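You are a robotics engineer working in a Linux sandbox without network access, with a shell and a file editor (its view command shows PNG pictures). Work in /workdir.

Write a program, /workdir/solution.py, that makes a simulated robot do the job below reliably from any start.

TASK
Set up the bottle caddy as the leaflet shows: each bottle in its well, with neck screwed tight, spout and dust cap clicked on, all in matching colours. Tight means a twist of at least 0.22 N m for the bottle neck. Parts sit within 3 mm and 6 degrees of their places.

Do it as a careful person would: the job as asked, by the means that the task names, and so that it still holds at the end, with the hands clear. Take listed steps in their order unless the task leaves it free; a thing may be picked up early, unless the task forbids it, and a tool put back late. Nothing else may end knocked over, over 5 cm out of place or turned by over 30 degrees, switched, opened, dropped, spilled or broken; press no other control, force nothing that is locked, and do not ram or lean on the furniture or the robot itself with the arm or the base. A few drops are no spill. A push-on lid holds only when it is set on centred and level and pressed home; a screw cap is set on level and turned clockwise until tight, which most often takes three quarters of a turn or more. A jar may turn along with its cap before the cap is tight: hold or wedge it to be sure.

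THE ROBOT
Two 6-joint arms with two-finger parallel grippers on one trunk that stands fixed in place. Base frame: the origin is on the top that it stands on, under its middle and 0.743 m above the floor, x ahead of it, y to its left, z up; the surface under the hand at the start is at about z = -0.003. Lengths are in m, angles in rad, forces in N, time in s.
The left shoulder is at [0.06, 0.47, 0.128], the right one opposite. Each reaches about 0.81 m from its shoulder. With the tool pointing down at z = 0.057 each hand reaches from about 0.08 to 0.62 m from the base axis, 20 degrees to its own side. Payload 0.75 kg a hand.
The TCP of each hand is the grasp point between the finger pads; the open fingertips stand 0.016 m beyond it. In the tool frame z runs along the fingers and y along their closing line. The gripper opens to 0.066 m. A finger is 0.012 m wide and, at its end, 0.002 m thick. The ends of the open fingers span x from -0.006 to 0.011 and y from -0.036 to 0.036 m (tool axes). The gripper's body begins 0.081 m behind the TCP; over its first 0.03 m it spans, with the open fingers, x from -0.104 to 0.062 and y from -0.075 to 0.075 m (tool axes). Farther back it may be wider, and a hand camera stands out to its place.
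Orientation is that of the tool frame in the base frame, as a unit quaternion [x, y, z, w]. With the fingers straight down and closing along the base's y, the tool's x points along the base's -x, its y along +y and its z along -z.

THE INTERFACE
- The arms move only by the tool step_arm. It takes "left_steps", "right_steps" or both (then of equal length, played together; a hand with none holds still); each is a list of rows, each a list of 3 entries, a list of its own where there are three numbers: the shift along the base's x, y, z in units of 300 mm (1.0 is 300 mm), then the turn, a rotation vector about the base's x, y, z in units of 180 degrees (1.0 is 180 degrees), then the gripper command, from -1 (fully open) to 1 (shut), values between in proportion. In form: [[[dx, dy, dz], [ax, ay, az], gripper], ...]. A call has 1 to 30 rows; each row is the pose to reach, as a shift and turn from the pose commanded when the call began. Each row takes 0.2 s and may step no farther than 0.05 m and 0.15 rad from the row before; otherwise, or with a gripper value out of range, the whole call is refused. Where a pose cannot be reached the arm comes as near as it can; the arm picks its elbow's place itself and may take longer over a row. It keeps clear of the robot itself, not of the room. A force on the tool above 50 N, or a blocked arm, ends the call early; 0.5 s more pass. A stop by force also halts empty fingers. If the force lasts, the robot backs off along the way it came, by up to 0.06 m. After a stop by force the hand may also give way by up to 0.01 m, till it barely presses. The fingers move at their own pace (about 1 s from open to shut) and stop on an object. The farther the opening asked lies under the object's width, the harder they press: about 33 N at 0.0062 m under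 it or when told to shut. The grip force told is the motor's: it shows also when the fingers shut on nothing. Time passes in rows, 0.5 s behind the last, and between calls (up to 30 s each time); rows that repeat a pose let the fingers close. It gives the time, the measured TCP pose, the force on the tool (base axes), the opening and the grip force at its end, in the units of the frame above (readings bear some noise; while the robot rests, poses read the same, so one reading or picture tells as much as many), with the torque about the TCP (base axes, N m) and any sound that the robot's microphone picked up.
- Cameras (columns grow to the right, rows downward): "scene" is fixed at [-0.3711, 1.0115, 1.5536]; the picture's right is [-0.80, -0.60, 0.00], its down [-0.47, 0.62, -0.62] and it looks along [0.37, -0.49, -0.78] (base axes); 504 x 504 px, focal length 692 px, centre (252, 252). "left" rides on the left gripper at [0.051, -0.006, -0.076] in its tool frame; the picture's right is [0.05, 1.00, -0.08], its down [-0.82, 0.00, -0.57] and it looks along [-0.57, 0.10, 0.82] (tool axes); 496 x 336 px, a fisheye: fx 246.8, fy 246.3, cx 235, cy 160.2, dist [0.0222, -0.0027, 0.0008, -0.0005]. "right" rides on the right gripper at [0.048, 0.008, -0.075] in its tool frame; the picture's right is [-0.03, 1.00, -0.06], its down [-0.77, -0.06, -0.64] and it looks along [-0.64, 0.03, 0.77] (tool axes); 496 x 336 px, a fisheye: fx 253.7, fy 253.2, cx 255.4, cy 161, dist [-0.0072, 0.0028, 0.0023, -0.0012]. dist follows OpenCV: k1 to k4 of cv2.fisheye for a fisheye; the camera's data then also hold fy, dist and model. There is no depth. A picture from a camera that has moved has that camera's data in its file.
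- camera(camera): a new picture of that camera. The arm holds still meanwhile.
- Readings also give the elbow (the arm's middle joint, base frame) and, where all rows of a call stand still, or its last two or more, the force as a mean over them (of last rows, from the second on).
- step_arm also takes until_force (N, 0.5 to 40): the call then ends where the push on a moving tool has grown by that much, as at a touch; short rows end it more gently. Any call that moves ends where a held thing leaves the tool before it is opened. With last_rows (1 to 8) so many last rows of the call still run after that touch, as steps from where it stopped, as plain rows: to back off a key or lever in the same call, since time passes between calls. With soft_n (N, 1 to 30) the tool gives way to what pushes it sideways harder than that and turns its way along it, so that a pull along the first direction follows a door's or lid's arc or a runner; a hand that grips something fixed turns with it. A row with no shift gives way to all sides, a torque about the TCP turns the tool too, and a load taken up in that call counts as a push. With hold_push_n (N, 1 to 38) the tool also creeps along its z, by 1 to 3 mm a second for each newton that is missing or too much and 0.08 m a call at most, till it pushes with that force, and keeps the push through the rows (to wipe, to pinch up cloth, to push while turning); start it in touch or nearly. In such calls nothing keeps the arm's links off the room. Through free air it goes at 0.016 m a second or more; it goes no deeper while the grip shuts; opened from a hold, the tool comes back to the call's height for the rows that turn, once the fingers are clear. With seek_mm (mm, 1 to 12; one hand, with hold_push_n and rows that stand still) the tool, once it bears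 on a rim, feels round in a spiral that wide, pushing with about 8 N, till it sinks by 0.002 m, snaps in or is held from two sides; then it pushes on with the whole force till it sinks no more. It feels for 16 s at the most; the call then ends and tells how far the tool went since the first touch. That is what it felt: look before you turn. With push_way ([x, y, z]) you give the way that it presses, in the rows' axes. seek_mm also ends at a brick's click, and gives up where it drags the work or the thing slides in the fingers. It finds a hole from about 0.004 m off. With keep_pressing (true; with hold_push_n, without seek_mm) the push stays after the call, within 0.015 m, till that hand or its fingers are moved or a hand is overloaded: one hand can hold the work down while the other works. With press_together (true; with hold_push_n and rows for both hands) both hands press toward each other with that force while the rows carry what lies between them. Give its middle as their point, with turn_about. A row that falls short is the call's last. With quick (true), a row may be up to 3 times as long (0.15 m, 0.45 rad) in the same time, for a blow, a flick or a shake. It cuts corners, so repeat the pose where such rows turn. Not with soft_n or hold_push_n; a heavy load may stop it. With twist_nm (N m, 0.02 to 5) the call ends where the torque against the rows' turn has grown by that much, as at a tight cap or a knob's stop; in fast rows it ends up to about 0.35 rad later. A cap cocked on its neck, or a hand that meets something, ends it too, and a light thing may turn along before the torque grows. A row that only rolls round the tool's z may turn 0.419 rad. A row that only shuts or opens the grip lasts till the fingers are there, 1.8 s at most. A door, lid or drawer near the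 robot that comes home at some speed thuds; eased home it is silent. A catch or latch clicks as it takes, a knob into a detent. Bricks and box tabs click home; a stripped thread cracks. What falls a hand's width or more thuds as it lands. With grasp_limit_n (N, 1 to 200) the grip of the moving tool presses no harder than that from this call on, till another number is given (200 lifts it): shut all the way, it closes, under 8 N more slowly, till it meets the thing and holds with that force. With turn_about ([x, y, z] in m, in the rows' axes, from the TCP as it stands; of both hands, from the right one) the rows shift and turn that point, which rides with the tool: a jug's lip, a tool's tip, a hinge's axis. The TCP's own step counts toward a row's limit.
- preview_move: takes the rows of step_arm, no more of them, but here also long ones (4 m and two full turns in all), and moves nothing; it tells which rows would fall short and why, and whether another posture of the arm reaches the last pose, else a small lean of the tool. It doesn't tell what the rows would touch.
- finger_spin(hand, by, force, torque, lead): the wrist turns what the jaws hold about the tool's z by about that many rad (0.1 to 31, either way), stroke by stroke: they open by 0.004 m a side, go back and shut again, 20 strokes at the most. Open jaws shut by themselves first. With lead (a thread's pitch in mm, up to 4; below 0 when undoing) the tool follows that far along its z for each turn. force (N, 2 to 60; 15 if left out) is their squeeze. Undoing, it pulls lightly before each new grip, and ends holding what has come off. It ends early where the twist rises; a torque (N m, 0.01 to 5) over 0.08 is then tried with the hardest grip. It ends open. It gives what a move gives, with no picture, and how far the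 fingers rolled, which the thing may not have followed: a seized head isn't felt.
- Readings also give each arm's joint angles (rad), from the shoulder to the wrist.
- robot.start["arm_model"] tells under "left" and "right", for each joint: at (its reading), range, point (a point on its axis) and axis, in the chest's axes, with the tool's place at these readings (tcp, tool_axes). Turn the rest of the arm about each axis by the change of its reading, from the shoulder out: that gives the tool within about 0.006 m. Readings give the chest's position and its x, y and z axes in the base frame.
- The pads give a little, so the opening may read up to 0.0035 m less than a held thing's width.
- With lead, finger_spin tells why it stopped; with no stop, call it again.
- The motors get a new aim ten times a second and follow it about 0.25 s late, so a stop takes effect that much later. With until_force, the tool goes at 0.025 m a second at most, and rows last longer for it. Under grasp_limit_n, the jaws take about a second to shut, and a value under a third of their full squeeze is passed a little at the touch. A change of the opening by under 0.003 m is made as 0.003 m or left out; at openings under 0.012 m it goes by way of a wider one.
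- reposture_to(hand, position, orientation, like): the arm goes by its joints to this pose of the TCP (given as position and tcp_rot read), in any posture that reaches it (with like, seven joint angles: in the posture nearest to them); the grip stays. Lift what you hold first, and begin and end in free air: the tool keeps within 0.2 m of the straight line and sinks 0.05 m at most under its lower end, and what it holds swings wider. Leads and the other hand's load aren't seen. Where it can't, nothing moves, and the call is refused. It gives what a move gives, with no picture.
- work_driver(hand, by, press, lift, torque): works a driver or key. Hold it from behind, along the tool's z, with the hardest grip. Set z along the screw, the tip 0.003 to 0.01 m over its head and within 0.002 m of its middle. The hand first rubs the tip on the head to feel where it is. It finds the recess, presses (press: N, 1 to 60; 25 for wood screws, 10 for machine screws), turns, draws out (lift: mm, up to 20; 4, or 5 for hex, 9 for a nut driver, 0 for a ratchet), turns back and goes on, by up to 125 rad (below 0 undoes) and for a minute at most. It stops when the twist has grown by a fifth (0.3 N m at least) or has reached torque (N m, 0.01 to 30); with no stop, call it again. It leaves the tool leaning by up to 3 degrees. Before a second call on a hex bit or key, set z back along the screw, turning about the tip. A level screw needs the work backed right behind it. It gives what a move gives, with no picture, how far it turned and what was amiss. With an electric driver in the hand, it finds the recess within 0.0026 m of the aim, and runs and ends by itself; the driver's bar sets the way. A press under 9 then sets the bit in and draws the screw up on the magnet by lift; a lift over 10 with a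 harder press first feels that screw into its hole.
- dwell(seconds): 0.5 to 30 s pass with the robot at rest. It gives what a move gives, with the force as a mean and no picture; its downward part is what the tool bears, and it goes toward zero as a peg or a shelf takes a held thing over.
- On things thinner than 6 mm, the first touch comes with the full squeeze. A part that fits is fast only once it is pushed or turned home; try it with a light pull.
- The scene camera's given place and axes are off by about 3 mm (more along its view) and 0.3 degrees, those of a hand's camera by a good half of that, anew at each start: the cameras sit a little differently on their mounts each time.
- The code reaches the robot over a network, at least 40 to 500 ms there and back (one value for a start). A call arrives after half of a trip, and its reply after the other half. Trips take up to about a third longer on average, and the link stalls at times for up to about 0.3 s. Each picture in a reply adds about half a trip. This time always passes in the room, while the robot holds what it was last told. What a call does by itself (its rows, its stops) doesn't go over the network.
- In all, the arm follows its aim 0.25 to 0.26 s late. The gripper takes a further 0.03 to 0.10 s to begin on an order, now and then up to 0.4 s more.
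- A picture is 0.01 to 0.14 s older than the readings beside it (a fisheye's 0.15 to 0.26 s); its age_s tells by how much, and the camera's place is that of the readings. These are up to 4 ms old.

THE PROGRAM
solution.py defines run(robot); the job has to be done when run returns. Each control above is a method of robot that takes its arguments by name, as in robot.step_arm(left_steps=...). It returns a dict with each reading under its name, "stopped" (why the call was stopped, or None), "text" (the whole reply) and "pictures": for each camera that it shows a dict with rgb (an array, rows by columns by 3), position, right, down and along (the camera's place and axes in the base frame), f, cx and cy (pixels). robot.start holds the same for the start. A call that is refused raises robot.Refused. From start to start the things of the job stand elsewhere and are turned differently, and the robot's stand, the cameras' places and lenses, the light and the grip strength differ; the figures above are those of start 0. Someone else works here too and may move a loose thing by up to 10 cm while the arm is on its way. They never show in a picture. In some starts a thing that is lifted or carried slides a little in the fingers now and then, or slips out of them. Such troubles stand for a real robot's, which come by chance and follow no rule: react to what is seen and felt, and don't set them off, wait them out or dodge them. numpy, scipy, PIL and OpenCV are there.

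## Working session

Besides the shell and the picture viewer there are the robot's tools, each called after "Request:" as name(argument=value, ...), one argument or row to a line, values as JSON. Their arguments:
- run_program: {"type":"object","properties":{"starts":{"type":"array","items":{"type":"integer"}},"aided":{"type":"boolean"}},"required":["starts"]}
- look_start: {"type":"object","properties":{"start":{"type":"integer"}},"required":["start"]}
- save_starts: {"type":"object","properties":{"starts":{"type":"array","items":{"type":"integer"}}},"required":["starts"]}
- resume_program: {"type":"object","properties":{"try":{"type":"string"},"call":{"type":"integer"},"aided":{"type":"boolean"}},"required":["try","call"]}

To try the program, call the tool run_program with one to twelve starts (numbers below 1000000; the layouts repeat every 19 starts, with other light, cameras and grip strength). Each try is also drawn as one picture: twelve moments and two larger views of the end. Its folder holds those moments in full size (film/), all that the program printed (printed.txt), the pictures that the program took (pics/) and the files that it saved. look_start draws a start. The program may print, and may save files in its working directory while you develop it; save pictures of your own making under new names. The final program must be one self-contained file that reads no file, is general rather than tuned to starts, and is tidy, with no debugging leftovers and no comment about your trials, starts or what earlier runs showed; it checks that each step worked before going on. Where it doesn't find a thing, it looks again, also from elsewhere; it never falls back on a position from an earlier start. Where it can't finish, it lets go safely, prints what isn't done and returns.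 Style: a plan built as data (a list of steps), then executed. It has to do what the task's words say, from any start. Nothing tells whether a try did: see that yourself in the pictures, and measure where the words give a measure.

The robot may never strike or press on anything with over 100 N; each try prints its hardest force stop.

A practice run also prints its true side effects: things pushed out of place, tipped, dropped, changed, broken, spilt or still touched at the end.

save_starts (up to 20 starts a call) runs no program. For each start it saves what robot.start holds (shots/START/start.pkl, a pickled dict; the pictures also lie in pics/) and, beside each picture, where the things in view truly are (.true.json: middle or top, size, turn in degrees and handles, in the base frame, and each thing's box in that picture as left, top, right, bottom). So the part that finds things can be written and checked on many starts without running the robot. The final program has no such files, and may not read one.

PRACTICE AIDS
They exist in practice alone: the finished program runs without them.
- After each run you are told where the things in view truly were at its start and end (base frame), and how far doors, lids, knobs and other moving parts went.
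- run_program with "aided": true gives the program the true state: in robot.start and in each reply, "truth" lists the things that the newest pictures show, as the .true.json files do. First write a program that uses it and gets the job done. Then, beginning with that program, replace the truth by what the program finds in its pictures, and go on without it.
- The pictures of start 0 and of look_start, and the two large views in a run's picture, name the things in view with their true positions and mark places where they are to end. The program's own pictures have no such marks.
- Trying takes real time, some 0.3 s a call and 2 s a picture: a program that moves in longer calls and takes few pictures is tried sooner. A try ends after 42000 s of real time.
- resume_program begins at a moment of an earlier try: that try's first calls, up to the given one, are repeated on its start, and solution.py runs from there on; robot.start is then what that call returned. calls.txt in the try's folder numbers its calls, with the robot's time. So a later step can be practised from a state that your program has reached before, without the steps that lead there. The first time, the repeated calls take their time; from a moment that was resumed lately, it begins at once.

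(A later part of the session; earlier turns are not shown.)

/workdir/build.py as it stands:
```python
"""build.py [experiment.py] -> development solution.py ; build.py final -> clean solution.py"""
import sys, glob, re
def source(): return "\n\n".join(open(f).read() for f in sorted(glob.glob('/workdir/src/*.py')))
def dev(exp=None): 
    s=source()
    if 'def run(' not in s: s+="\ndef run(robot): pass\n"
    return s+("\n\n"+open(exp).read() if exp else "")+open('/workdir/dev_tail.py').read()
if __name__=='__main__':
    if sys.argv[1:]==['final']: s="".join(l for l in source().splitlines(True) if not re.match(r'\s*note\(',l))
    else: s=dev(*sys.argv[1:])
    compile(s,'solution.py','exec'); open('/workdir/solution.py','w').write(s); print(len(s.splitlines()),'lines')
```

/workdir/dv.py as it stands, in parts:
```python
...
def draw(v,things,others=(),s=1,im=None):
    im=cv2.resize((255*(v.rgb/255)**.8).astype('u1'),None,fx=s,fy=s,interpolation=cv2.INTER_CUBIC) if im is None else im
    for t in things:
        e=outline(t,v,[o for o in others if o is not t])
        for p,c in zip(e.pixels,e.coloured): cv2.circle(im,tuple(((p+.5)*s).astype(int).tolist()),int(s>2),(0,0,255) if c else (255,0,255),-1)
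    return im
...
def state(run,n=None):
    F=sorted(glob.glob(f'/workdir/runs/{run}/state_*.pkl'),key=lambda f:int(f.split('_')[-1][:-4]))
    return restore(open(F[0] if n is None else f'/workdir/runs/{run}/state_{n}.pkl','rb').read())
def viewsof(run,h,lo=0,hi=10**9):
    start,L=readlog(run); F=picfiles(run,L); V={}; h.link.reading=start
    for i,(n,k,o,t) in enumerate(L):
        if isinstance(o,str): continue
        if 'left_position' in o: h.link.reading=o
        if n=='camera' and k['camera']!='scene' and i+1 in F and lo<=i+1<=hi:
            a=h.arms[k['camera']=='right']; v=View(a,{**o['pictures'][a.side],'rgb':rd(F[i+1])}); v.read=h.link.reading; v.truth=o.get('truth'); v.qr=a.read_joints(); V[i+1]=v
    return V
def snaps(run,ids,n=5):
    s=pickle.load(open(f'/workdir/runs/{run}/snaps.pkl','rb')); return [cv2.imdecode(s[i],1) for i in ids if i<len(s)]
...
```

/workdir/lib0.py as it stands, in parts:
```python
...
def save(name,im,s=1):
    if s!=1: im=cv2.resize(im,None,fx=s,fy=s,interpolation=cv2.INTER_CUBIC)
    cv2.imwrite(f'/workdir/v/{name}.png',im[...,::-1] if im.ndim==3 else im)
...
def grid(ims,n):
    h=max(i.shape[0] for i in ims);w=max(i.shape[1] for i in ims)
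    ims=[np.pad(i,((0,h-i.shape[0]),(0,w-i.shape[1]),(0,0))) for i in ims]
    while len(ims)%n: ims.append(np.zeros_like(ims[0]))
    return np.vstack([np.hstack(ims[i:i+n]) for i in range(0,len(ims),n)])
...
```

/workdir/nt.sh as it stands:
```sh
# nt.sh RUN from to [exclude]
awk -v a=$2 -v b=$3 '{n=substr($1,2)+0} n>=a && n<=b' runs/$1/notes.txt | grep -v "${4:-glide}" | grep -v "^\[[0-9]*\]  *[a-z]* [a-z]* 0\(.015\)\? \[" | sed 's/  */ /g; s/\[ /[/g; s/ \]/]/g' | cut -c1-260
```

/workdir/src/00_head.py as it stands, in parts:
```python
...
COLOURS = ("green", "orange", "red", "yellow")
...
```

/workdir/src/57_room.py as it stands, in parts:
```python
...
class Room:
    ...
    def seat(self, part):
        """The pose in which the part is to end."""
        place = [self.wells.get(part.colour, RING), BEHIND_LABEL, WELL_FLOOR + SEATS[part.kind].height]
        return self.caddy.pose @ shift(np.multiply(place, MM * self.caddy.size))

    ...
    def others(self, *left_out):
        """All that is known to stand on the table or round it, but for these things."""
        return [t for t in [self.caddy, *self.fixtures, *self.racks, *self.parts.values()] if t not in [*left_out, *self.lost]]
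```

```bash
cd /workdir && cat dv.py dev_tail.py exp/res.py
```

```text
import sys, importlib
sys.path.insert(0,'/workdir')
import build, os
open(f'/tmp/S{os.getpid()}.py','w').write(build.dev(os.environ.get('EXP')))
sys.path.insert(0,'/tmp'); S=importlib.import_module(f'S{os.getpid()}'); S.ECHO=True
sys.modules['S']=S
for _v in list(vars(S).values()):
    if isinstance(_v,type) and _v.__module__==S.__name__: _v.__module__='S'
from lib0 import load, save, truth0, rd, grid, plot, pickle, json
globals().update({k:v for k,v in vars(S).items() if not k.startswith('__')})
def readlog(run):
    start,L=pickle.load(open(f'/workdir/runs/{run}/log.pkl','rb')); return start,L
class Done(BaseException): pass
class Replay:
    class Refused(Exception): pass
    def __init__(s,run,upto=10**9): s.run=run; s.start,s.L=readlog(run); s.i=0; s.upto=upto; s.files=picfiles(run,s.L)
    def __getattr__(s,name):
        if name.startswith('__'): raise AttributeError(name)
        def call(**kw):
            if s.i>=min(len(s.L),s.upto): raise Done()
            n,k,o,t=s.L[s.i]; s.i+=1; S.LOG.append(s.L[s.i-1])
            if n!=name or set(k)!=set(kw) or k.get('camera')!=kw.get('camera'): print('DIVERGED',s.i,n,name); raise Done()
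            if isinstance(o,str): raise s.Refused(o)
            return {**o,'pictures':{c:{**p,'rgb':rd(s.files[s.i])} for c,p in o['pictures'].items()}}
        return call

import glob,types
def picfiles(run,L):
    F=sorted([f for f in glob.glob(f'/workdir/runs/{run}/pics/*.png') if not f.split('/')[-1].startswith('000_')],key=lambda f:int(f.split('/')[-1].split('_')[0]))
    return dict(zip([i+1 for i,l in enumerate(L) if l[0]=='camera'],F))
def allviews(run,ncal=20):
    start,L=readlog(run); F=picfiles(run,L); link=Link(types.SimpleNamespace(start=start)); arms=[Arm(link,'left'),Arm(link,'right')]; V=[]
    for i,(n,k,o,t) in enumerate(L):
        if isinstance(o,str): continue
        if 'left_position' in o: link.reading=o
        if n=='camera' and k['camera']!='scene' and i+1 in F:
            a=arms[k['camera']=='right']; v=View(a,{**o['pictures'][a.side],'rgb':rd(F[i+1])}); v.i=i+1; v.read=link.reading; v.truth=o.get('truth'); V.append(v)
    P=calibrate(arms,V[:ncal])
    for v in V: v.place()
    return link,arms,V,P
def ortho(v,T,xr,zr,ppm=5,g=10):
    "rectify onto plane x-z of T, mm"
    x,z=np.meshgrid(np.arange(xr[0],xr[1],1/ppm),np.arange(zr[1],zr[0],-1/ppm))
    im=cv2.remap(v.rgb,v.project(carry(T,np.stack([x,0*x,z],-1).reshape(-1,3)*MM)).reshape(x.shape+(2,)).astype('f4'),None,cv2.INTER_CUBIC); im=(255*(im/255)**.75).astype('u1')
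    for a in range(-500,500,g):
        for b in range(-500,500,g): cv2.circle(im,(round((a-xr[0])*ppm),round((zr[1]-b)*ppm)),1,(255,0,255) if a==0 or b==0 else (0,0,255),-1)
        if a%(2*g)==0: cv2.putText(im,str(a),(round((a-xr[0])*ppm)-8,12),0,.38,(0,0,255)); cv2.putText(im,str(a),(0,round((zr[1]-a)*ppm)+4),0,.38,(0,0,255))
    return im
class Fake:
    "kinematic stand-in"
    class Refused(Exception): pass
    def __init__(s,n): s.start=load(n); s.r=dict(s.start); l=Link(s); s.a={k:Arm(l,k) for k in('left','right')}; l.reading=s.r; s.rows=0
    def step_arm(s,**kw):
        for k,a in s.a.items():
            if k+'_steps' in kw:
                m,w,g=kw[k+'_steps'][-1]; s.rows+=len(kw[k+'_steps']); T=a.read_pose(); T=pose(turn(w,np.pi)[:3,:3]@T[:3,:3],T[:3,3]+np.array(m)*.3)
                s.r[k+'_position']=T[:3,3]; s.r[k+'_tcp_rot']=Rotation.from_matrix(T[:3,:3]).as_quat(); s.r[k+'_joint angles']=np.insert(a.joints_for(T)*[-a.sign,1,1,-a.sign,1,-a.sign],2,0)
        return {**s.r,'stopped':None}
    def camera(s,camera): return {'pictures':s.start['pictures']}
def cached(run,n=32):
    f=f'/tmp/c_{run}.pkl'
    if not os.path.exists(f):
        S.ECHO=False; pickle.dump(allviews(run,n),open(f,'wb')); S.ECHO=True
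    return pickle.load(open(f,'rb'))
def truths(V):
    out=[]
    for v in V:
        for t in (v.truth or []):
            if not any(o['name']==t['name'] and length(np.subtract(o['centre'],t['centre']))<.01 for o in out): out.append(t)
    return out
def draw(v,things,others=(),s=1,im=None):
    im=cv2.resize((255*(v.rgb/255)**.8).astype('u1'),None,fx=s,fy=s,interpolation=cv2.INTER_CUBIC) if im is None else im
    for t in things:
        e=outline(t,v,[o for o in others if o is not t])
        for p,c in zip(e.pixels,e.coloured): cv2.circle(im,tuple(((p+.5)*s).astype(int).tolist()),int(s>2),(0,0,255) if c else (255,0,255),-1)
    return im
def zoom(v,t,others=(),n=240,more=()):
    r=t.reach*1.25*v.focal[0]/length(t.centre-v.eye); s=n/2/r; im=draw(v,[t,*more],others,s); c=((v.project(t.centre)+.5)*s); return cv2.getRectSubPix(im,(n,n),tuple(c.round()+.5))
def topdraw(pic,things):
    im=pic.clip(0,255).astype('u1').copy()
    for t in things:
        for p in t.world(t.shape.rings[:,:3]): cv2.circle(im,tuple(((p-GRID[0,0])[:2]/CELL).round().astype(int).tolist()),0,(0,0,255))
    return im.transpose(1,0,2)[::-1,::-1]
def state(run,n=None):
    F=sorted(glob.glob(f'/workdir/runs/{run}/state_*.pkl'),key=lambda f:int(f.split('_')[-1][:-4]))
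    return restore(open(F[0] if n is None else f'/workdir/runs/{run}/state_{n}.pkl','rb').read())
def viewsof(run,h,lo=0,hi=10**9):
    start,L=readlog(run); F=picfiles(run,L); V={}; h.link.reading=start
    for i,(n,k,o,t) in enumerate(L):
        if isinstance(o,str): continue
        if 'left_position' in o: h.link.reading=o
        if n=='camera' and k['camera']!='scene' and i+1 in F and lo<=i+1<=hi:
            a=h.arms[k['camera']=='right']; v=View(a,{**o['pictures'][a.side],'rgb':rd(F[i+1])}); v.read=h.link.reading; v.truth=o.get('truth'); v.qr=a.read_joints(); V[i+1]=v
    return V
def snaps(run,ids,n=5):
    s=pickle.load(open(f'/workdir/runs/{run}/snaps.pkl','rb')); return [cv2.imdecode(s[i],1) for i in ids if i<len(s)]
def pics(run,ids,s=.6):
    start,L=readlog(run); F=picfiles(run,L); out=[]
    for i in ids:
        if i in F:
            im=cv2.resize((255*(rd(F[i])/255)**.8).astype('u1'),None,fx=s,fy=s,interpolation=cv2.INTER_AREA); cv2.putText(im,f"{i} {L[i-1][1]['camera'][0]}",(2,14),0,.5,(0,255,255)); out.append(im)
    return out
def crop(run,ids,r=80,s=1.3):
    st,L=readlog(run); F=picfiles(run,L); out=[]
    for i in ids:
        if i in F:
            im=cv2.resize(rd(F[i])[160-r:160+r,245-r:245+r],None,fx=s,fy=s,interpolation=cv2.INTER_CUBIC); cv2.putText(im,str(i),(2,14),0,.5,(0,255,255)); out.append(im)
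    return out
def surveyed(run):
    "first 32 views of a run, calibrated"
    f=f'/tmp/s_{run}.pkl'
    if not os.path.exists(f):
        start,L=readlog(run); F=picfiles(run,L); link=Link(types.SimpleNamespace(start=start)); arms=[Arm(link,'left'),Arm(link,'right')]; V=[]
        for i,(n,k,o,t) in enumerate(L):
            if isinstance(o,str): continue
            if 'left_position' in o: link.reading=o
            if n=='camera' and i+1 in F:
                a=arms[k['camera']=='right']; v=View(a,{**o['pictures'][a.side],'rgb':rd(F[i+1])}); v.i=i+1; v.truth=o.get('truth'); V.append(v)
                if len(V)==32: break
        e=S.ECHO; S.ECHO=False; P=CALIBRATE(arms,V); S.ECHO=e; link.robot=None; pickle.dump((arms,V,P),open(f,'wb'))
    return pickle.load(open(f,'rb'))
CALIBRATE=calibrate


# ---- development only
import pickle, time, traceback
np.set_printoptions(precision=4, suppress=True, linewidth=200)
LOG, NOTES = [], []
def note(*a):
    NOTES.append(f"[{len(LOG)}] " + " ".join(f"{x:.4g}" if isinstance(x, float) else str(x) for x in a))
    if ECHO: print(NOTES[-1])
ECHO = DRY = False
SNAPS = []
def snap(t, v, others, n=256):
    r = min(t.reach * 1.3 * v.focal[0] / length(t.centre - v.eye), 168); s = n / 2 / r; c = v.project(t.centre)
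    if r == 168: c = np.array([np.clip(c[0], 168, 328), 168]) if t.kind != "caddy" else np.array([250, 168])
    im = cv2.warpAffine((255 * (v.rgb / 255) ** .8).astype("u1"), np.array([[s, 0, n / 2 - s * c[0]], [0, s, n / 2 - s * c[1]]]), (n, n), flags=cv2.INTER_CUBIC)
    e = outline(t, v, others)
    for p, k in zip(e.pixels, e.coloured): cv2.circle(im, tuple((((p - c) * s + n / 2) * 8).round().astype(int).tolist()), 5, (0, 0, 255) if k else (255, 0, 255), -1, cv2.LINE_AA, 3)
    cv2.putText(im, f"{len(SNAPS)} [{len(LOG)}] {t.kind}", (2, 12), 0, .42, (0, 255, 255)); SNAPS.append(cv2.imencode(".jpg", im, [1, 92])[1]); return f"#{len(SNAPS) - 1}"
def checkpoint(h):
    if DRY: return
    robot, h.link.robot = h.link.robot, None
    class P(pickle.Pickler):
        def persistent_id(s, o):
            if isinstance(o, type) and globals().get(o.__name__) is o and o.__module__ == Link.__module__: return o.__name__
            if isinstance(o, np.ndarray) and o.dtype == np.uint8 and o.ndim == 3: return cv2.imencode(".jpg", o, [1, 95])[1].tobytes()
            if isinstance(o, Shape): return next((("shape", k) for k, v in SHAPES.items() if v is o), None)
    with open(f"state_{len(LOG)}.pkl", "wb") as f: P(f).dump(h)
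    h.link.robot = robot; h.overview = None; return f"checkpoint {len(LOG)}"
def restore(data, robot=None):
    import io
    class U(pickle.Unpickler):
        def persistent_load(s, p): return globals()[p] if isinstance(p, str) else SHAPES[p[1]] if isinstance(p, tuple) else cv2.imdecode(np.frombuffer(p, "u1"), 1)
    h = U(io.BytesIO(data)).load()
    if not hasattr(h.room, "guards"):
        h.room.guards = [fixture("guard", ARM_GUARD, shift(a.shoulder * [1, 1, 0])) for a in h.arms]; h.room.blanks = []
    if not hasattr(h.link, "clicked"):
        h.link.clicked, h.link.workpiece, h.room.setbacks, h.room.misses = set(getattr(h.room, "fastened", [])), None, Counter(), Counter()
    if isinstance(h.room.blanks, list): h.room.blanks = {k: [] for k in PARTS}
    for a in h.arms: a.span = getattr(a, "span", 0.0)
    if robot: h.link.robot = robot; h.link.reading = robot.start if "left_position" in robot.start else h.link.reading
    return h
def truly(h, part):
    if "truth" not in h.link.reading: return ""
    c = (part.at(h.busy.pose @ h.busy.hold) if h.busy.load is part else part).centre; h.look(h.busy)
    return [(t["name"].split()[-1], (np.array(t["centre"]) * 1e3).round().astype(int).tolist(), t["tilt"]) for t in h.link.reading["truth"] if length(np.array(t["centre"])[:2] - c[:2]) < 0.03], (c / MM).round(1)
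def extra(o):
    return [l for l in o["text"].split("\n") if not l.startswith(("left_", "right_", "chest", "clock", "taken")) and "allow a turn" not in l]
class Recorder:
    def __init__(s, robot):
        s.robot, s.start, s.Refused = robot, robot.start, robot.Refused
    def __getattr__(s, name):
        def call(**kw):
            try: o = getattr(s.robot, name)(**kw)
            except s.Refused as e:
                LOG.append((name, kw, str(e), time.time())); raise
            LOG.append((name, kw, {**o, "pictures": {c: {k: v for k, v in p.items() if k != "rgb"} for c, p in o["pictures"].items()}}, time.time()))
            e = [l for l in extra(o) if "so far" not in l]
            if e: note("   robot:", name, e)
            return o
        return call
_run = globals().get("experiment") or run
def run(robot):
    t = time.time(); c = time.process_time()
    try: _run(Recorder(robot))
    except Exception:
        note(traceback.format_exc()); print(traceback.format_exc()[-600:])
    finally:
        note("real", time.time() - t, "cpu", time.process_time() - c)
        pickle.dump((robot.start, LOG), open("log.pkl", "wb")); pickle.dump(SNAPS, open("snaps.pkl", "wb")); open("notes.txt", "w").write("\n".join(NOTES) + "\n")
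RUN, CALL, COUNT = "029_start30", 1036, 1
def experiment(robot):
    h = restore(open(f"/workdir/runs/{RUN}/state_{CALL}.pkl", "rb").read(), robot)
    line = [l for l in open(f"/workdir/runs/{RUN}/notes.txt") if l.strip().endswith(f"checkpoint {CALL}")][-1].split()
    k = next(i for i, s in enumerate(PLAN) if s.stage and [s.action, s.colour, s.kind] == line[2:5])
    print(execute(h, PLAN[k:k + COUNT]))
```

```bash
cd /workdir && grep "caddy\|below\|seated\|pushed" runs/038_start119/notes.txt | sed 's/  */ /g' | cut -c1-150 | head -50; sh nt.sh 038_start119 336 441 "glide\|settle" | cut -c1-170
```

```text
[70] caddy [ 0.3377 0.0106 -0.001 ] [ 0.0171 0.2392 -1.004 ] 0.952 0.8739
[138] caddy 0.54 [ 0.2 0. -0. ] -0.8166
[140] refit walnut caddy 1 0.62 [-0.4 -0. -0.1] [ 0. 0. -0.1] #15
[145] refit walnut caddy 1 0.64 [ 0.2 0.2 -0.1] [ 0. 0. -0.] #17
[149] refit walnut caddy 1 0.61 [ 0.1 -0. 0.1] [0. 0. 0.1] #19
[162] refit walnut caddy 1 0.62 [-0.3 0.1 0.1] [-0. 0. -0.1] #22
[167] refit walnut caddy 1 0.61 [ 0.1 -0.1 -0.2] [0. 0. 0.] #24
[171] refit walnut caddy 1 0.62 [ 0.1 -0. 0. ] [ 0. 0. -0.] #26
[179] refit walnut caddy 1 0.64 [-0.4 0. -0.2] [ 0. 0. -0.1] #29
[181] refit walnut caddy 1 0.63 [ 0.3 -0.1 0.1] [0. 0. 0.] #31
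[186] refit walnut caddy 1 0.63 [-0.2 0.2 -0. ] [ 0. 0. -0.] #33
[206] caddy 0.73 [-0.2 -0.3 0. ] -0.9164
[206] below 0.74 [0. 0.2 0.5] #36
[206] seated 0.81 [ 0.2 -0.1 0.9] 0.2979 #37 
[220] caddy 0.64 [-0.2 0.4 0. ] -0.8878
[222] refit walnut caddy 1 0.55 [ 0.1 -0.2 -0.1] [-0. 0. -0.] #43
[226] refit walnut caddy 1 0.51 [ 0.1 -0.1 0.2] [0. 0. 0.1] #45
[231] refit walnut caddy 1 0.59 [-0. 0.1 -0.5] [ 0. 0. -0.1] #47
[248] caddy 0.7 [ 0. -0.1 -0. ] -0.8917
[248] below 0.68 [-0. -0.1 -0.2] #50
[248] seated 0.8 [-0. -0.5 0.8] 0.2573 #51 
[263] caddy 0.59 [0.1 0.6 0. ] -1.029
[265] refit walnut caddy 1 0.55 [-0. -0.5 -0.3] [0. 0. 0.] #57
[267] refit walnut caddy 1 0.49 [-0.2 -0.1 -0.5] [-0. 0. 0.3] #59
[269] refit walnut caddy 1 0.53 [ 0.2 -0.1 -0.1] [-0. 0. -0.3] #61
[288] caddy 0.59 [ 0. -0.5 0. ] -1.06
[288] below 0.59 [ 0. -0. -0.] #64
[288] seated 0.81 [-0.1 0.6 0.7] 0.4908 #65 
[309] caddy 0.67 [ 0.8 -0.6 0. ] -1.264
[311] refit walnut caddy 1 0.49 [-0.5 0.2 -0. ] [-0. 0. 0.2] #71
[316] refit walnut caddy 1 0.45 [ 0.3 -0.3 0.2] [-0. 0. 0.] #73
[318] refit walnut caddy 1 0.44 [-0.2 0.2 -0.3] [ 0. 0. -0.] #75
[336] pushed? 0.2853 0.3052
[336] caddy 0.29 [ 0. -0. 0.] -1.36
[336] below 0.3 [ 0. -0. 0.1] #78
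[336] seated 0.65 [ 0.3 -0.4 -1.4] 0.6612 #79 
[378] pushed? 0.2615 0.4467
[378] caddy 0.45 [ -1.1 -11.9 -0. ] -0.8473
[434] pushed? 0.394 0.4629
[434] caddy 0.39 [-0.4 0.7 0. ] -1.042
[434] below 0.19 [-2. 0.2 0.6] #106
[434] seated 0.11 [ 1.7 -2. 1.3] 0.3601 #107 
[464] caddy 0.53 [-0. 0.3 -0. ] -1.002
[490] caddy 0.5 [ 0.4 2. -0. ] -0.8419
[490] below 0.32 [-0.6 0.7 -0.2] #123
[490] seated 0.1 [-3.6 -2.6 8.4] 0.9919 #124 
[516] caddy 0.45 [ 0.2 -2.6 0. ] -1.061
[562] pushed? 0 0.2685
[562] caddy 0 [0. 0. 0.] -1.061
[591] pushed? 0.1561 0.4322
[336] pushed? 0.2853 0.3052
[336] caddy 0.29 [0. -0. 0.] -1.36
[336] below 0.3 [0. -0. 0.1] #78
[336] seated 0.65 [0.3 -0.4 -1.4] 0.6612 #79 
[336] STEP insert green neck checkpoint 336
[336] choice green neck [3995.8, 5.6] right -38
[342] refit green neck 1 0.84 [-0.1 0.3 0.6] [0. -0. 0.] #80
[344] refit green neck 2 0.82 [0. -0. -0.1] [-0. 0. 0.] #81
[349] refit green neck 2 0.74 [-0.1 0.2 -0.2] [-0. 0. 0.] #82
[350] lower 0.7721 [0.1 1. 2.4] [3.7 1.3 2.7]
[351] lower -1.655 [-0.3 0.5 -1.2] [0.1 0.6 2.9]
[352] took green neck 43.9 45.03 11.7 2.634 [-0.1 0.1 0.4]
[353] robot: step_arm ['stopped in row 6 (right hand): the held thing left the tool; the commanded pose is now the measured one']
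[354] SETBACK insert green neck the right arm did not get there: stopped in row 6 (right hand): the held thing left the tool; the commanded pose is now the measured one 
[363] relocate green neck [0.02, 0.0, 0.84] [0.4212 -0.1573 0.0667] [0.4297 -0.1645 0.0208] [-0.0127 0.0027 0.9999] ['#83', '#84', '#85']
[363] STEP insert orange neck checkpoint 363
[363] choice orange neck [inf, 3.5] right -22
[367] refit orange neck 1 0.8 [0.6 -0.2 0.3] [0. -0. 0.] #86
[369] refit orange neck 2 0.76 [-0.1 0.2 -0.4] [0. -0. 0.] #87
[371] refit orange neck 2 0.68 [0.1 0.1 0.2] [0. -0. 0.] #88
[372] lower -0.2482 [-0.2 -0.3 -0.7] [2.9 -0.8 3.4]
[373] took orange neck 45.2 45.03 12.3 1.72 [1.8 -0.7 0.3]
[375] hold orange neck 0.65 [0.1 -0.1 0.] [0.1 0.3 -0.] #89
[378] pushed? 0.2615 0.4467
[378] caddy 0.45 [-1.1 -11.9 -0.] -0.8473
[380] hold orange neck 0.7 [0.9 0.1 -1.4] [0.2 -1.6 -0.1] #90
[380] refit orange bottle 1 0.23 [-0.6 -0.1 0.3] [0. -0. -0.] #91
[383] hold orange neck 0.72 [-0.1 -0. 0.] [0.2 -0.4 -0.1] #92
[383] refit orange bottle 1 0.2 [-0.2 -0.2 0.2] [-0. -0. 1.2] #93
[388] hold orange neck 0.69 [0. -0. 0.2] [0.1 0.5 -0.] #94
[388] refit orange bottle 1 0.2 [0.5 -0.4 -1.8] [0. 0. 0.4] #95
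[393] lower 8.853 [0.4 -1.1 10.7] [10.1 15.9 3.5]
[394] lower 4.853 [0.4 -1.4 8.6] [9.3 15. 4.]
[395] drift [0.3 -1.4 0.] [0.2 -1.6 8.3]
[396] drift [0.2 -1.6 0.] [1. -0.6 8.4]
[397] lower 0.8527 [1.5 -0.2 8.3] [8.7 13.3 4.8]
[398] drift [1.6 0.1 0.] [1.5 0. 8.]
[399] drift [1.5 0. 0.] [1.2 0.2 8.1]
[400] lower -3.147 [1. -0.1 7.7] [9.1 13.2 7.]
[401] hold orange neck 0.7 [0.2 0. -0.3] [-0.1 -0.7 0.] #96
[401] in 2 [0.9 0.1 10.7] 1.776 
[403] caught? 0.2119 [0.1 0.1 0.4] [-1.9 -0.4 12.9] #97 
[405] hold orange neck 0.67 [0.1 -0. -0.1] [-0.1 -0. 0.] #98
[405] refit orange bottle 1 0.32 [-0.4 5.4 0.5] [-0. 0. 0.1] #99
[410] hold orange neck 0.71 [-0.2 0.1 0.2] [-0.1 -0.1 0.] #100
[410] refit orange bottle 1 0.31 [-0. 0.9 -0.1] [-0. -0. -0.4] #101
[415] hold orange neck 0.66 [-0. -0. 0.2] [0. 0.3 -0.] #102
[415] refit orange bottle 1 0.29 [-0.3 -0.4 -0.9] [0. 0. 1.3] #103
[419] lower 8.853 [0.1 -0.6 9.7] [9.4 17.1 2.7]
[420] lower 4.853 [0.6 -0.1 7.5] [9.8 16.2 2.7]
[421] lower 0.8527 [1.4 1.3 7.8] [9.9 16. 5.2]
[422] drift [1.4 1.5 0.] [0.9 0.3 7.6]
[423] lower -3.147 [0.7 -0.3 7.6] [3.2 5.3 -0.1]
[424] hold orange neck 0.71 [-0. -0. -0.1] [0.1 -0.2 -0.] #104
[424] in 2 [0.8 -0.4 9.9] 0.9258 
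[426] caught? 0.4978 [-2. 1.4 10.5] [-0.9 -1.5 10.2] #105 
[427] lower 5 [-0.3 -1.4 5.4] [4.6 7.5 -0.4]
[428] lower 1 [-0.2 -1.4 5.5] [2.8 5.1 0.5]
[429] lower -3 [1.2 -0.6 3.9] [7.4 12.2 3.1]
[430] lower -6.902 [0.9 -0.6 -0.] [6.8 10.6 2.1]
[432] released 0.1184 -11.58 [5.4 8. 2.3]
[434] pushed? 0.394 0.4629
[434] caddy 0.39 [-0.4 0.7 0.] -1.042
[434] below 0.19 [-2. 0.2 0.6] #106
[434] seated 0.11 [1.7 -2. 1.3] 0.3601 #107 
[434] SETBACK insert orange neck the orange neck is not seen on its seat 
[441] relocate orange neck [0.01, 0.01, 0.4] [0.3423 0.0716 0.1381] [0.4593 -0.298 0.0156] [-0.8064 -0.0433 -0.5897] ['#108', '#109', '#110']
[441] STEP insert red neck checkpoint 441
[441] choice red neck [inf, 1.3] right -7
```

```bash
cd /workdir && cat src/15_shapes.py | sed -n 1,201p
```

```text
# ---------------------------------------------------------------- shapes
# A shape is a set of convex pieces, in mm at the nominal size. A piece runs between two level sections;
# a section is a rounded rectangle: x, y, z of its middle, the straight half sides a, b and the radius r.

COMPASS = heading(np.arange(24) * 15 * DEG)
FINE_COMPASS, MID_COMPASS = heading((np.arange(73) + [[0], [0.5]]) * 5 * DEG)


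def section(z, r=0, a=0, b=0, x=0, y=0):
    return [x, y, z, a, b, r]


def lathe(*profile, x=0):
    """The pieces of a round thing, from pairs of height and radius."""
    return [[section(*low, x=x), section(*high, x=x)] for low, high in zip(profile, profile[1:]) if high[0] > low[0]]


def block(a, b, low, high, r=0, x=0, y=0):
    return [[section(z, r, a - r, b - r, x, y) for z in (low, high)]]


def breadth(sections, ways):
    """How far each section stands out along each level direction."""
    return sections[..., :2] @ ways[:, :2].T + sections[..., 3:5] @ np.abs(ways[:, :2]).T + sections[..., 5:]


def rim(sections, ways):
    """The point of each section that stands out farthest along its direction."""
    return sections[..., :3] + sections[..., 3:] * np.sign(ways) + sections[..., 5:] * ways


def spaced(corners, step):
    """Evenly spaced points along a line through the corners, each with the line's direction."""
    run = np.append(0, np.cumsum(length(np.diff(corners, axis=0))))
    count = max(1, round(run[-1] / step))
    marks = (np.arange(count)[:, None] + [0.5, 0.4, 0.6]) * run[-1] / count
    points = np.stack([np.interp(marks, run, column) for column in np.transpose(corners)], -1)
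    return np.hstack([points[:, 0], unit(points[:, 2] - points[:, 1])])


def entry(planes, eye, rays, grown=0.0):
    """How far each ray runs till it enters each convex piece; infinite where it misses."""
    height, rate = planes[..., :3] @ eye + planes[..., 3] - grown, planes[..., :3] @ rays.T + 1e-12
    reach = -height[..., None] / rate
    near, far = np.where(rate < 0, reach, 0).max(1), np.where(rate > 0, reach, np.inf).min(1)
    return np.where(near < far, near, np.inf)


class Shape:
    """Coloured and plain pieces, and the creases that show besides their outlines."""

    def __init__(self, coloured=(), plain=(), creases=(), step=3.0):
        self.pieces, self.step = np.array([*coloured, *plain], float) * MM, step * MM
        self.folds = np.reshape(creases, (-1, 6)) * MM
        self.coloured = np.arange(len(self.pieces)) < len(coloured)
        low, high = self.pieces[:, 0], self.pieces[:, 1]
        flare = (breadth(high, COMPASS) - breadth(low, COMPASS)) / (high - low)[:, 2:3]
        walls = np.dstack([COMPASS - flare[..., None] * Z, flare * low[:, 2:3] - breadth(low, COMPASS)])
        ends = [[[0, 0, -1, bottom], [0, 0, 1, -top]] for bottom, top in self.pieces[:, :, 2]]
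        self.planes = np.hstack([walls / length(walls[..., :3])[..., None], ends])
        sections = np.unique(self.pieces.reshape(-1, 6), axis=0)
        rings = [spaced(rim(ring, MID_COMPASS), self.step) for ring in [*sections, *self.folds]]
        self.rings, self.creases = np.vstack(rings), sum(len(ring) for ring in rings[len(sections):])
        self.slant = 1 / np.hypot(1, np.abs(flare).max(1))
        self.points = np.vstack([rim(ring, MID_COMPASS[4::9]) for ring in sections])
        self.height, self.radius = sections[:, 2].max(), breadth(sections, COMPASS).max()

    def distance(self, points):
        low, high, z = self.pieces[:, 0], self.pieces[:, 1], points[:, 2:]
        level = low + (high - low) * np.clip((z - low[:, 2]) / (high - low)[:, 2], 0, 1)[..., None]
        out = np.abs(points[:, None, :2] - level[..., :2]) - level[..., 3:5]
        aside = (length(out.clip(0)) + out.max(-1).clip(None, 0) - level[..., 5]) * self.slant
        over = np.maximum(low[:, 2] - z, z - high[:, 2])
        return (np.hypot(aside.clip(0), over.clip(0)) + np.maximum(aside, over).clip(None, 0)).min(1)

    def edges(self, eye):
        """Points and directions on all lines that may be edges as seen from the eye; the creases come last."""
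        low, high = self.pieces[:, 0], self.pieces[:, 1]
        level = low + (high - low) * (eye[2] - low[:, 2:3]) / (high - low)[:, 2:3]
        piece, k = np.nonzero(np.diff(breadth(level, FINE_COMPASS) > FINE_COMPASS @ eye))
        return np.vstack([spaced(ends, self.step) for ends in rim(self.pieces[piece], MID_COMPASS[k, None])] + [self.rings])


WELLS, RING, WELL_FLOOR, WELL_RIM = -150 + 78 * np.arange(4), 155.6, 18.2, 42.3  # along the caddy, and heights
BEHIND_LABEL = 1  # the labels on their fronts make the wells lie this far behind the middle of their outlines
PEGS = (-79.5, -26.5, 26.5, 79.5)
LABELS = [piece for side in (-23.85, 23.85)
          for piece in block(0.1, 21.15, 9, 79.7, x=side) + block(21.15, 0.1, 9, 79.7, y=side)]
SHAPES = {
    "bottle": Shape(LABELS, block(23.85, 23.85, 0, 86.8) + [[section(86.8, 0, 23.85, 23.85), section(93, 0, 19.5, 19.5)]]
                    + lathe((93, 18.9), (106.4, 18.9)), [section(106.4, 17.65)], 4),
    "neck": Shape(lathe((0, 23.6), (16.2, 23.65), (16.2, 22.75), (23, 18.5), (30, 13.3), (36, 11.8), (46.5, 11.2)), [],
                  [section(46.5, 8.35), section(16.2, 22.95)]),
    "spout": Shape(lathe((0, 7.1), (1, 7.95), (11.6, 7.95), (11.6, 11.8), (22.2, 11.8), (24, 8)),
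                   lathe((24, 4.95), (38, 4.8), (53.6, 3.15)), [section(22.2, 11.8), section(53.6, 2.3)], 2),
    "cap": Shape(lathe((0, 8.3), (30.5, 7.45), (33.8, 6.25)), [], [section(33.8, 6.25), section(0, 8.3), section(0, 5.7)], 2),
    "jigger": Shape(lathe((0, 17.9), (34, 7.4), (86, 20.8)), [], [section(86, 20.4)]),
    "caddy": Shape([], block(195, 44.5, 2.2, 16.2, 9) + [[section(16.2, 9, 186, 35.5), section(WELL_FLOOR, 7.5, 186, 35.5)]]
                   + [block(33, 33, WELL_FLOOR, WELL_RIM, x=x)[0] for x in WELLS] + lathe((WELL_FLOOR, 22.6), (29, 22.6), x=RING),
                   [section(WELL_RIM, 0, 33, 33, x) for x in WELLS] + [section(29, r, x=RING) for r in (19.1, 22.6)], 6),
    **{kind: Shape([], block(104, 24.6, 0, 13.5, 6) + [lathe((13.5, r), (top, r), x=x)[0] for x in PEGS],
                   [section(top, 0.7 * r, x=x) for x in PEGS] + [section(13.5, 6, 98, 18.6)], 7)
       for kind, r, top in (("peg rack", 2.6, 28), ("socket rack", 12.3, 21))},
}

# In mm: how high each part's foot ends over the caddy's floor, how deep it then sits in or on what takes it, how
# much higher it rests till it is fastened, and how far off centre it may be let go. Then how often one grip can set
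# it on without its working loose.
Seat = namedtuple("Seat", "height depth loose play tries")
SEATS = {"bottle": Seat(0, 24.3, 0, 6, 10), "neck": Seat(95, 11.4, 5, 3, 4), "spout": Seat(129.2, 12, 1.4, 6, 4),
         "cap": Seat(153, 29.8, 1.4, 8.5, 1), "jigger": Seat(0, 11, 0, 6, 10)}


def stacked(*kinds):
    """These parts, fitted together, as one shape."""
    pieces = np.vstack([SHAPES[kind].pieces / MM + section(SEATS[kind].height) for kind in kinds])
    coloured = np.concatenate([SHAPES[kind].coloured for kind in kinds])
    return Shape(pieces[coloured], pieces[~coloured], SHAPES[kinds[-1]].folds / MM + section(SEATS[kinds[-1]].height))


def squashed(shape, share):
    """A round, coloured shape, pressed oval along y by this share of its width."""
    oval = np.diag([1, 1, 1, 1, 1, 1 - share]) + 0.85 * share * np.outer(np.eye(6)[5], np.eye(6)[3])
    return Shape(shape.pieces / MM @ oval, [], shape.folds / MM @ oval, 2)


BASES = {"neck": SHAPES["bottle"], "spout": stacked("bottle", "neck"), "cap": stacked("bottle", "neck", "spout")}


class Thing:
    """A shape at a pose. A part has its foot at the origin and its axis along z."""

    def __init__(self, kind, colour, place, size=1.0, shape=None):
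        self.kind, self.colour, self.pose, self.size, self.shape = kind, colour, place, size, shape or SHAPES[kind]

    def __str__(self):
        return f"{self.colour} {self.kind}"

    def at(self, place):
        return Thing(self.kind, self.colour, place, self.size, self.shape)

    def local(self, points):
        return carry(inverse(self.pose), points) / self.size

    def world(self, points):
        return carry(self.pose, points * self.size)

    @property
    def is_round(self):
        return self.kind in ("neck", "spout", "cap", "jigger")

    @property
    def height(self):
        return self.shape.height * self.size

    @property
    def axis(self):
        return self.pose[:3, 2]

    @property
    def centre(self):
        return self.pose[:3, 3] + self.axis * self.height / 2

    @property
    def reach(self):
        return np.hypot(self.shape.radius * self.size, self.height / 2)

    @property
    def bottom(self):
        return self.world(self.shape.rings[:, :3])[:, 2].min()

    def spheres(self):
        """Spheres (x, y, z, radius) that roughly fill a part."""
        radius = min(self.shape.radius, self.shape.height / 2)
        heights = np.linspace(0.7 * radius, self.shape.height - radius, 4)
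        return np.column_stack([self.world(np.outer(heights, Z)), np.full(4, radius * self.size)])

    def entry(self, eye, rays, grown=0.0):
        return entry(self.shape.planes, self.local(eye), rays @ self.pose[:3, :3], grown) * self.size

    def lies_under(self, point):
        return self.entry(point, -Z[None]).min() < np.inf


def clearances(points, radii, things, far=0.04):
    """The least gap between each set of spheres and each thing; big spheres keep a margin of their own."""
    count, radii = points.shape[-2], np.broadcast_to(1.15 * radii, points.shape[:-1]).ravel()
    flat, gaps = points.reshape(-1, 3), np.full((len(things), len(radii) // count), far)
    least, most = np.ascontiguousarray([flat.T - radii - far, flat.T + radii + far])
    for thing, own in zip(things, gaps):
        corners = thing.world(thing.shape.points)
        near = np.flatnonzero(least[2] < corners[:, 2].max())
        for k in (1, 0):
            near = near[(least[k, near] < corners[:, k].max()) & (most[k, near] > corners[:, k].min())]
        if len(near):
            np.minimum.at(own, near // count, thing.shape.distance(thing.local(flat[near])) * thing.size - radii[near])
    return gaps.T.reshape(points.shape[:-2] + (len(things),))


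def clearance(points, radii, things, far=0.04):
    return clearances(points, radii, things, far).min(-1)
```

```bash
cd /workdir && cat > /tmp/a.py <<'E'
from dv import *
r='038_start119'
save('a',grid(snaps(r,[71,73,75,76,77,78,79,90,91,93,95,97,99,105,106]),5))
h=state(r,336); print(h.room.wells,[h.room.seat(h.room.parts['bottle',c])[:3,3] for c in COLOURS])
V=viewsof(r,h,300,380); print(list(V))
save('b',grid([draw(V[i],[h.room.caddy,*h.room.fitted],h.room.others()) for i in (309,336,342,378) if i in V],2))
E
./py /tmp/a.py; sh nt.sh 038_start119 305 336 "glide\|settle" | cut -c1-170
```

```text
{'green': np.int64(-150), 'orange': np.int64(-72), 'red': np.int64(6), 'yellow': np.int64(84)} [array([0.3426, 0.1529, 0.0163]), array([0.341 , 0.0787, 0.0163]), array([0.3393, 0.0044, 0.0163]), array([ 0.3377, -0.0698,  0.0163])]
[302, 307, 309, 311, 316, 318, 325, 332, 334, 336, 340, 342, 344, 349, 359, 361, 363, 365, 367, 369, 371, 375, 378, 380]
[305] took yellow bottle 44.5 45.41 33.1 0 [0.8 0.5 -0.4]
[307] hold yellow bottle 0.65 [0.3 -0.1 -0.4] [-0.2 -0.8 -0.] #69
[309] caddy 0.67 [0.8 -0.6 0.] -1.264
[311] hold yellow bottle 0.62 [0.2 0. 0.] [-0.1 0.1 -0.] #70
[311] refit walnut caddy 1 0.49 [-0.5 0.2 -0.] [-0. 0. 0.2] #71
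[316] hold yellow bottle 0.64 [-0. 0.1 0.] [-0.1 -0. -0.1] #72
[316] refit walnut caddy 1 0.45 [0.3 -0.3 0.2] [-0. 0. 0.] #73
[318] hold yellow bottle 0.62 [-0. 0. 0.] [-0.1 0.1 -0.2] #74
[318] refit walnut caddy 1 0.44 [-0.2 0.2 -0.3] [0. 0. -0.] #75
[320] lower 13.07 [0.3 -0.1 12.5] [10.1 -18.2 0.]
[321] lower 9.067 [-1.1 -0.3 11.4] [-2.2 1.8 -3.8]
[322] lower 5.067 [-0. 0.1 8.4] [3.6 -6.2 -0.8]
[323] lower 1.067 [0.2 0.1 5.3] [7.1 -13.1 1.5]
[324] lower -2.933 [0.3 -0. -0.6] [9. -15.9 1.]
[325] hold yellow bottle 0.63 [0.3 -0. 0.1] [0. 0.6 0.] #76
[325] in 10.07 [0.3 0.1 9.5] 0.4544 
[326] lower 6.133 [0.3 -0.1 8.5] [8.6 -15.7 1.]
[327] lower 2.133 [0.2 0.2 3.3] [10.5 -15.8 0.7]
[328] lower -1.198 [0.1 0.4 2.1] [8.6 -14.9 2.7]
[329] lower -3.262 [0.1 0.5 2.2] [7.6 -13.9 3.7]
[330] lower -5.48 [0.2 0.4 2.4] [1.9 -4.9 1.2]
[331] lower -7.88 [0.2 0.3 2.6] [4.8 -9.8 7.]
[332] hold yellow bottle 0.62 [0. 0. 0.] [0.1 0.2 -0.1] #77
[332] in -3 [0.4 0. -0.7] 0.1981 
[334] released 0.5464 -0.3814 [-1.4 2.2 -0.3]
[336] pushed? 0.2853 0.3052
[336] caddy 0.29 [0. -0. 0.] -1.36
[336] below 0.3 [0. -0. 0.1] #78
[336] seated 0.65 [0.3 -0.4 -1.4] 0.6612 #79 
[336] STEP insert green neck checkpoint 336
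[336] choice green neck [3995.8, 5.6] right -38
```

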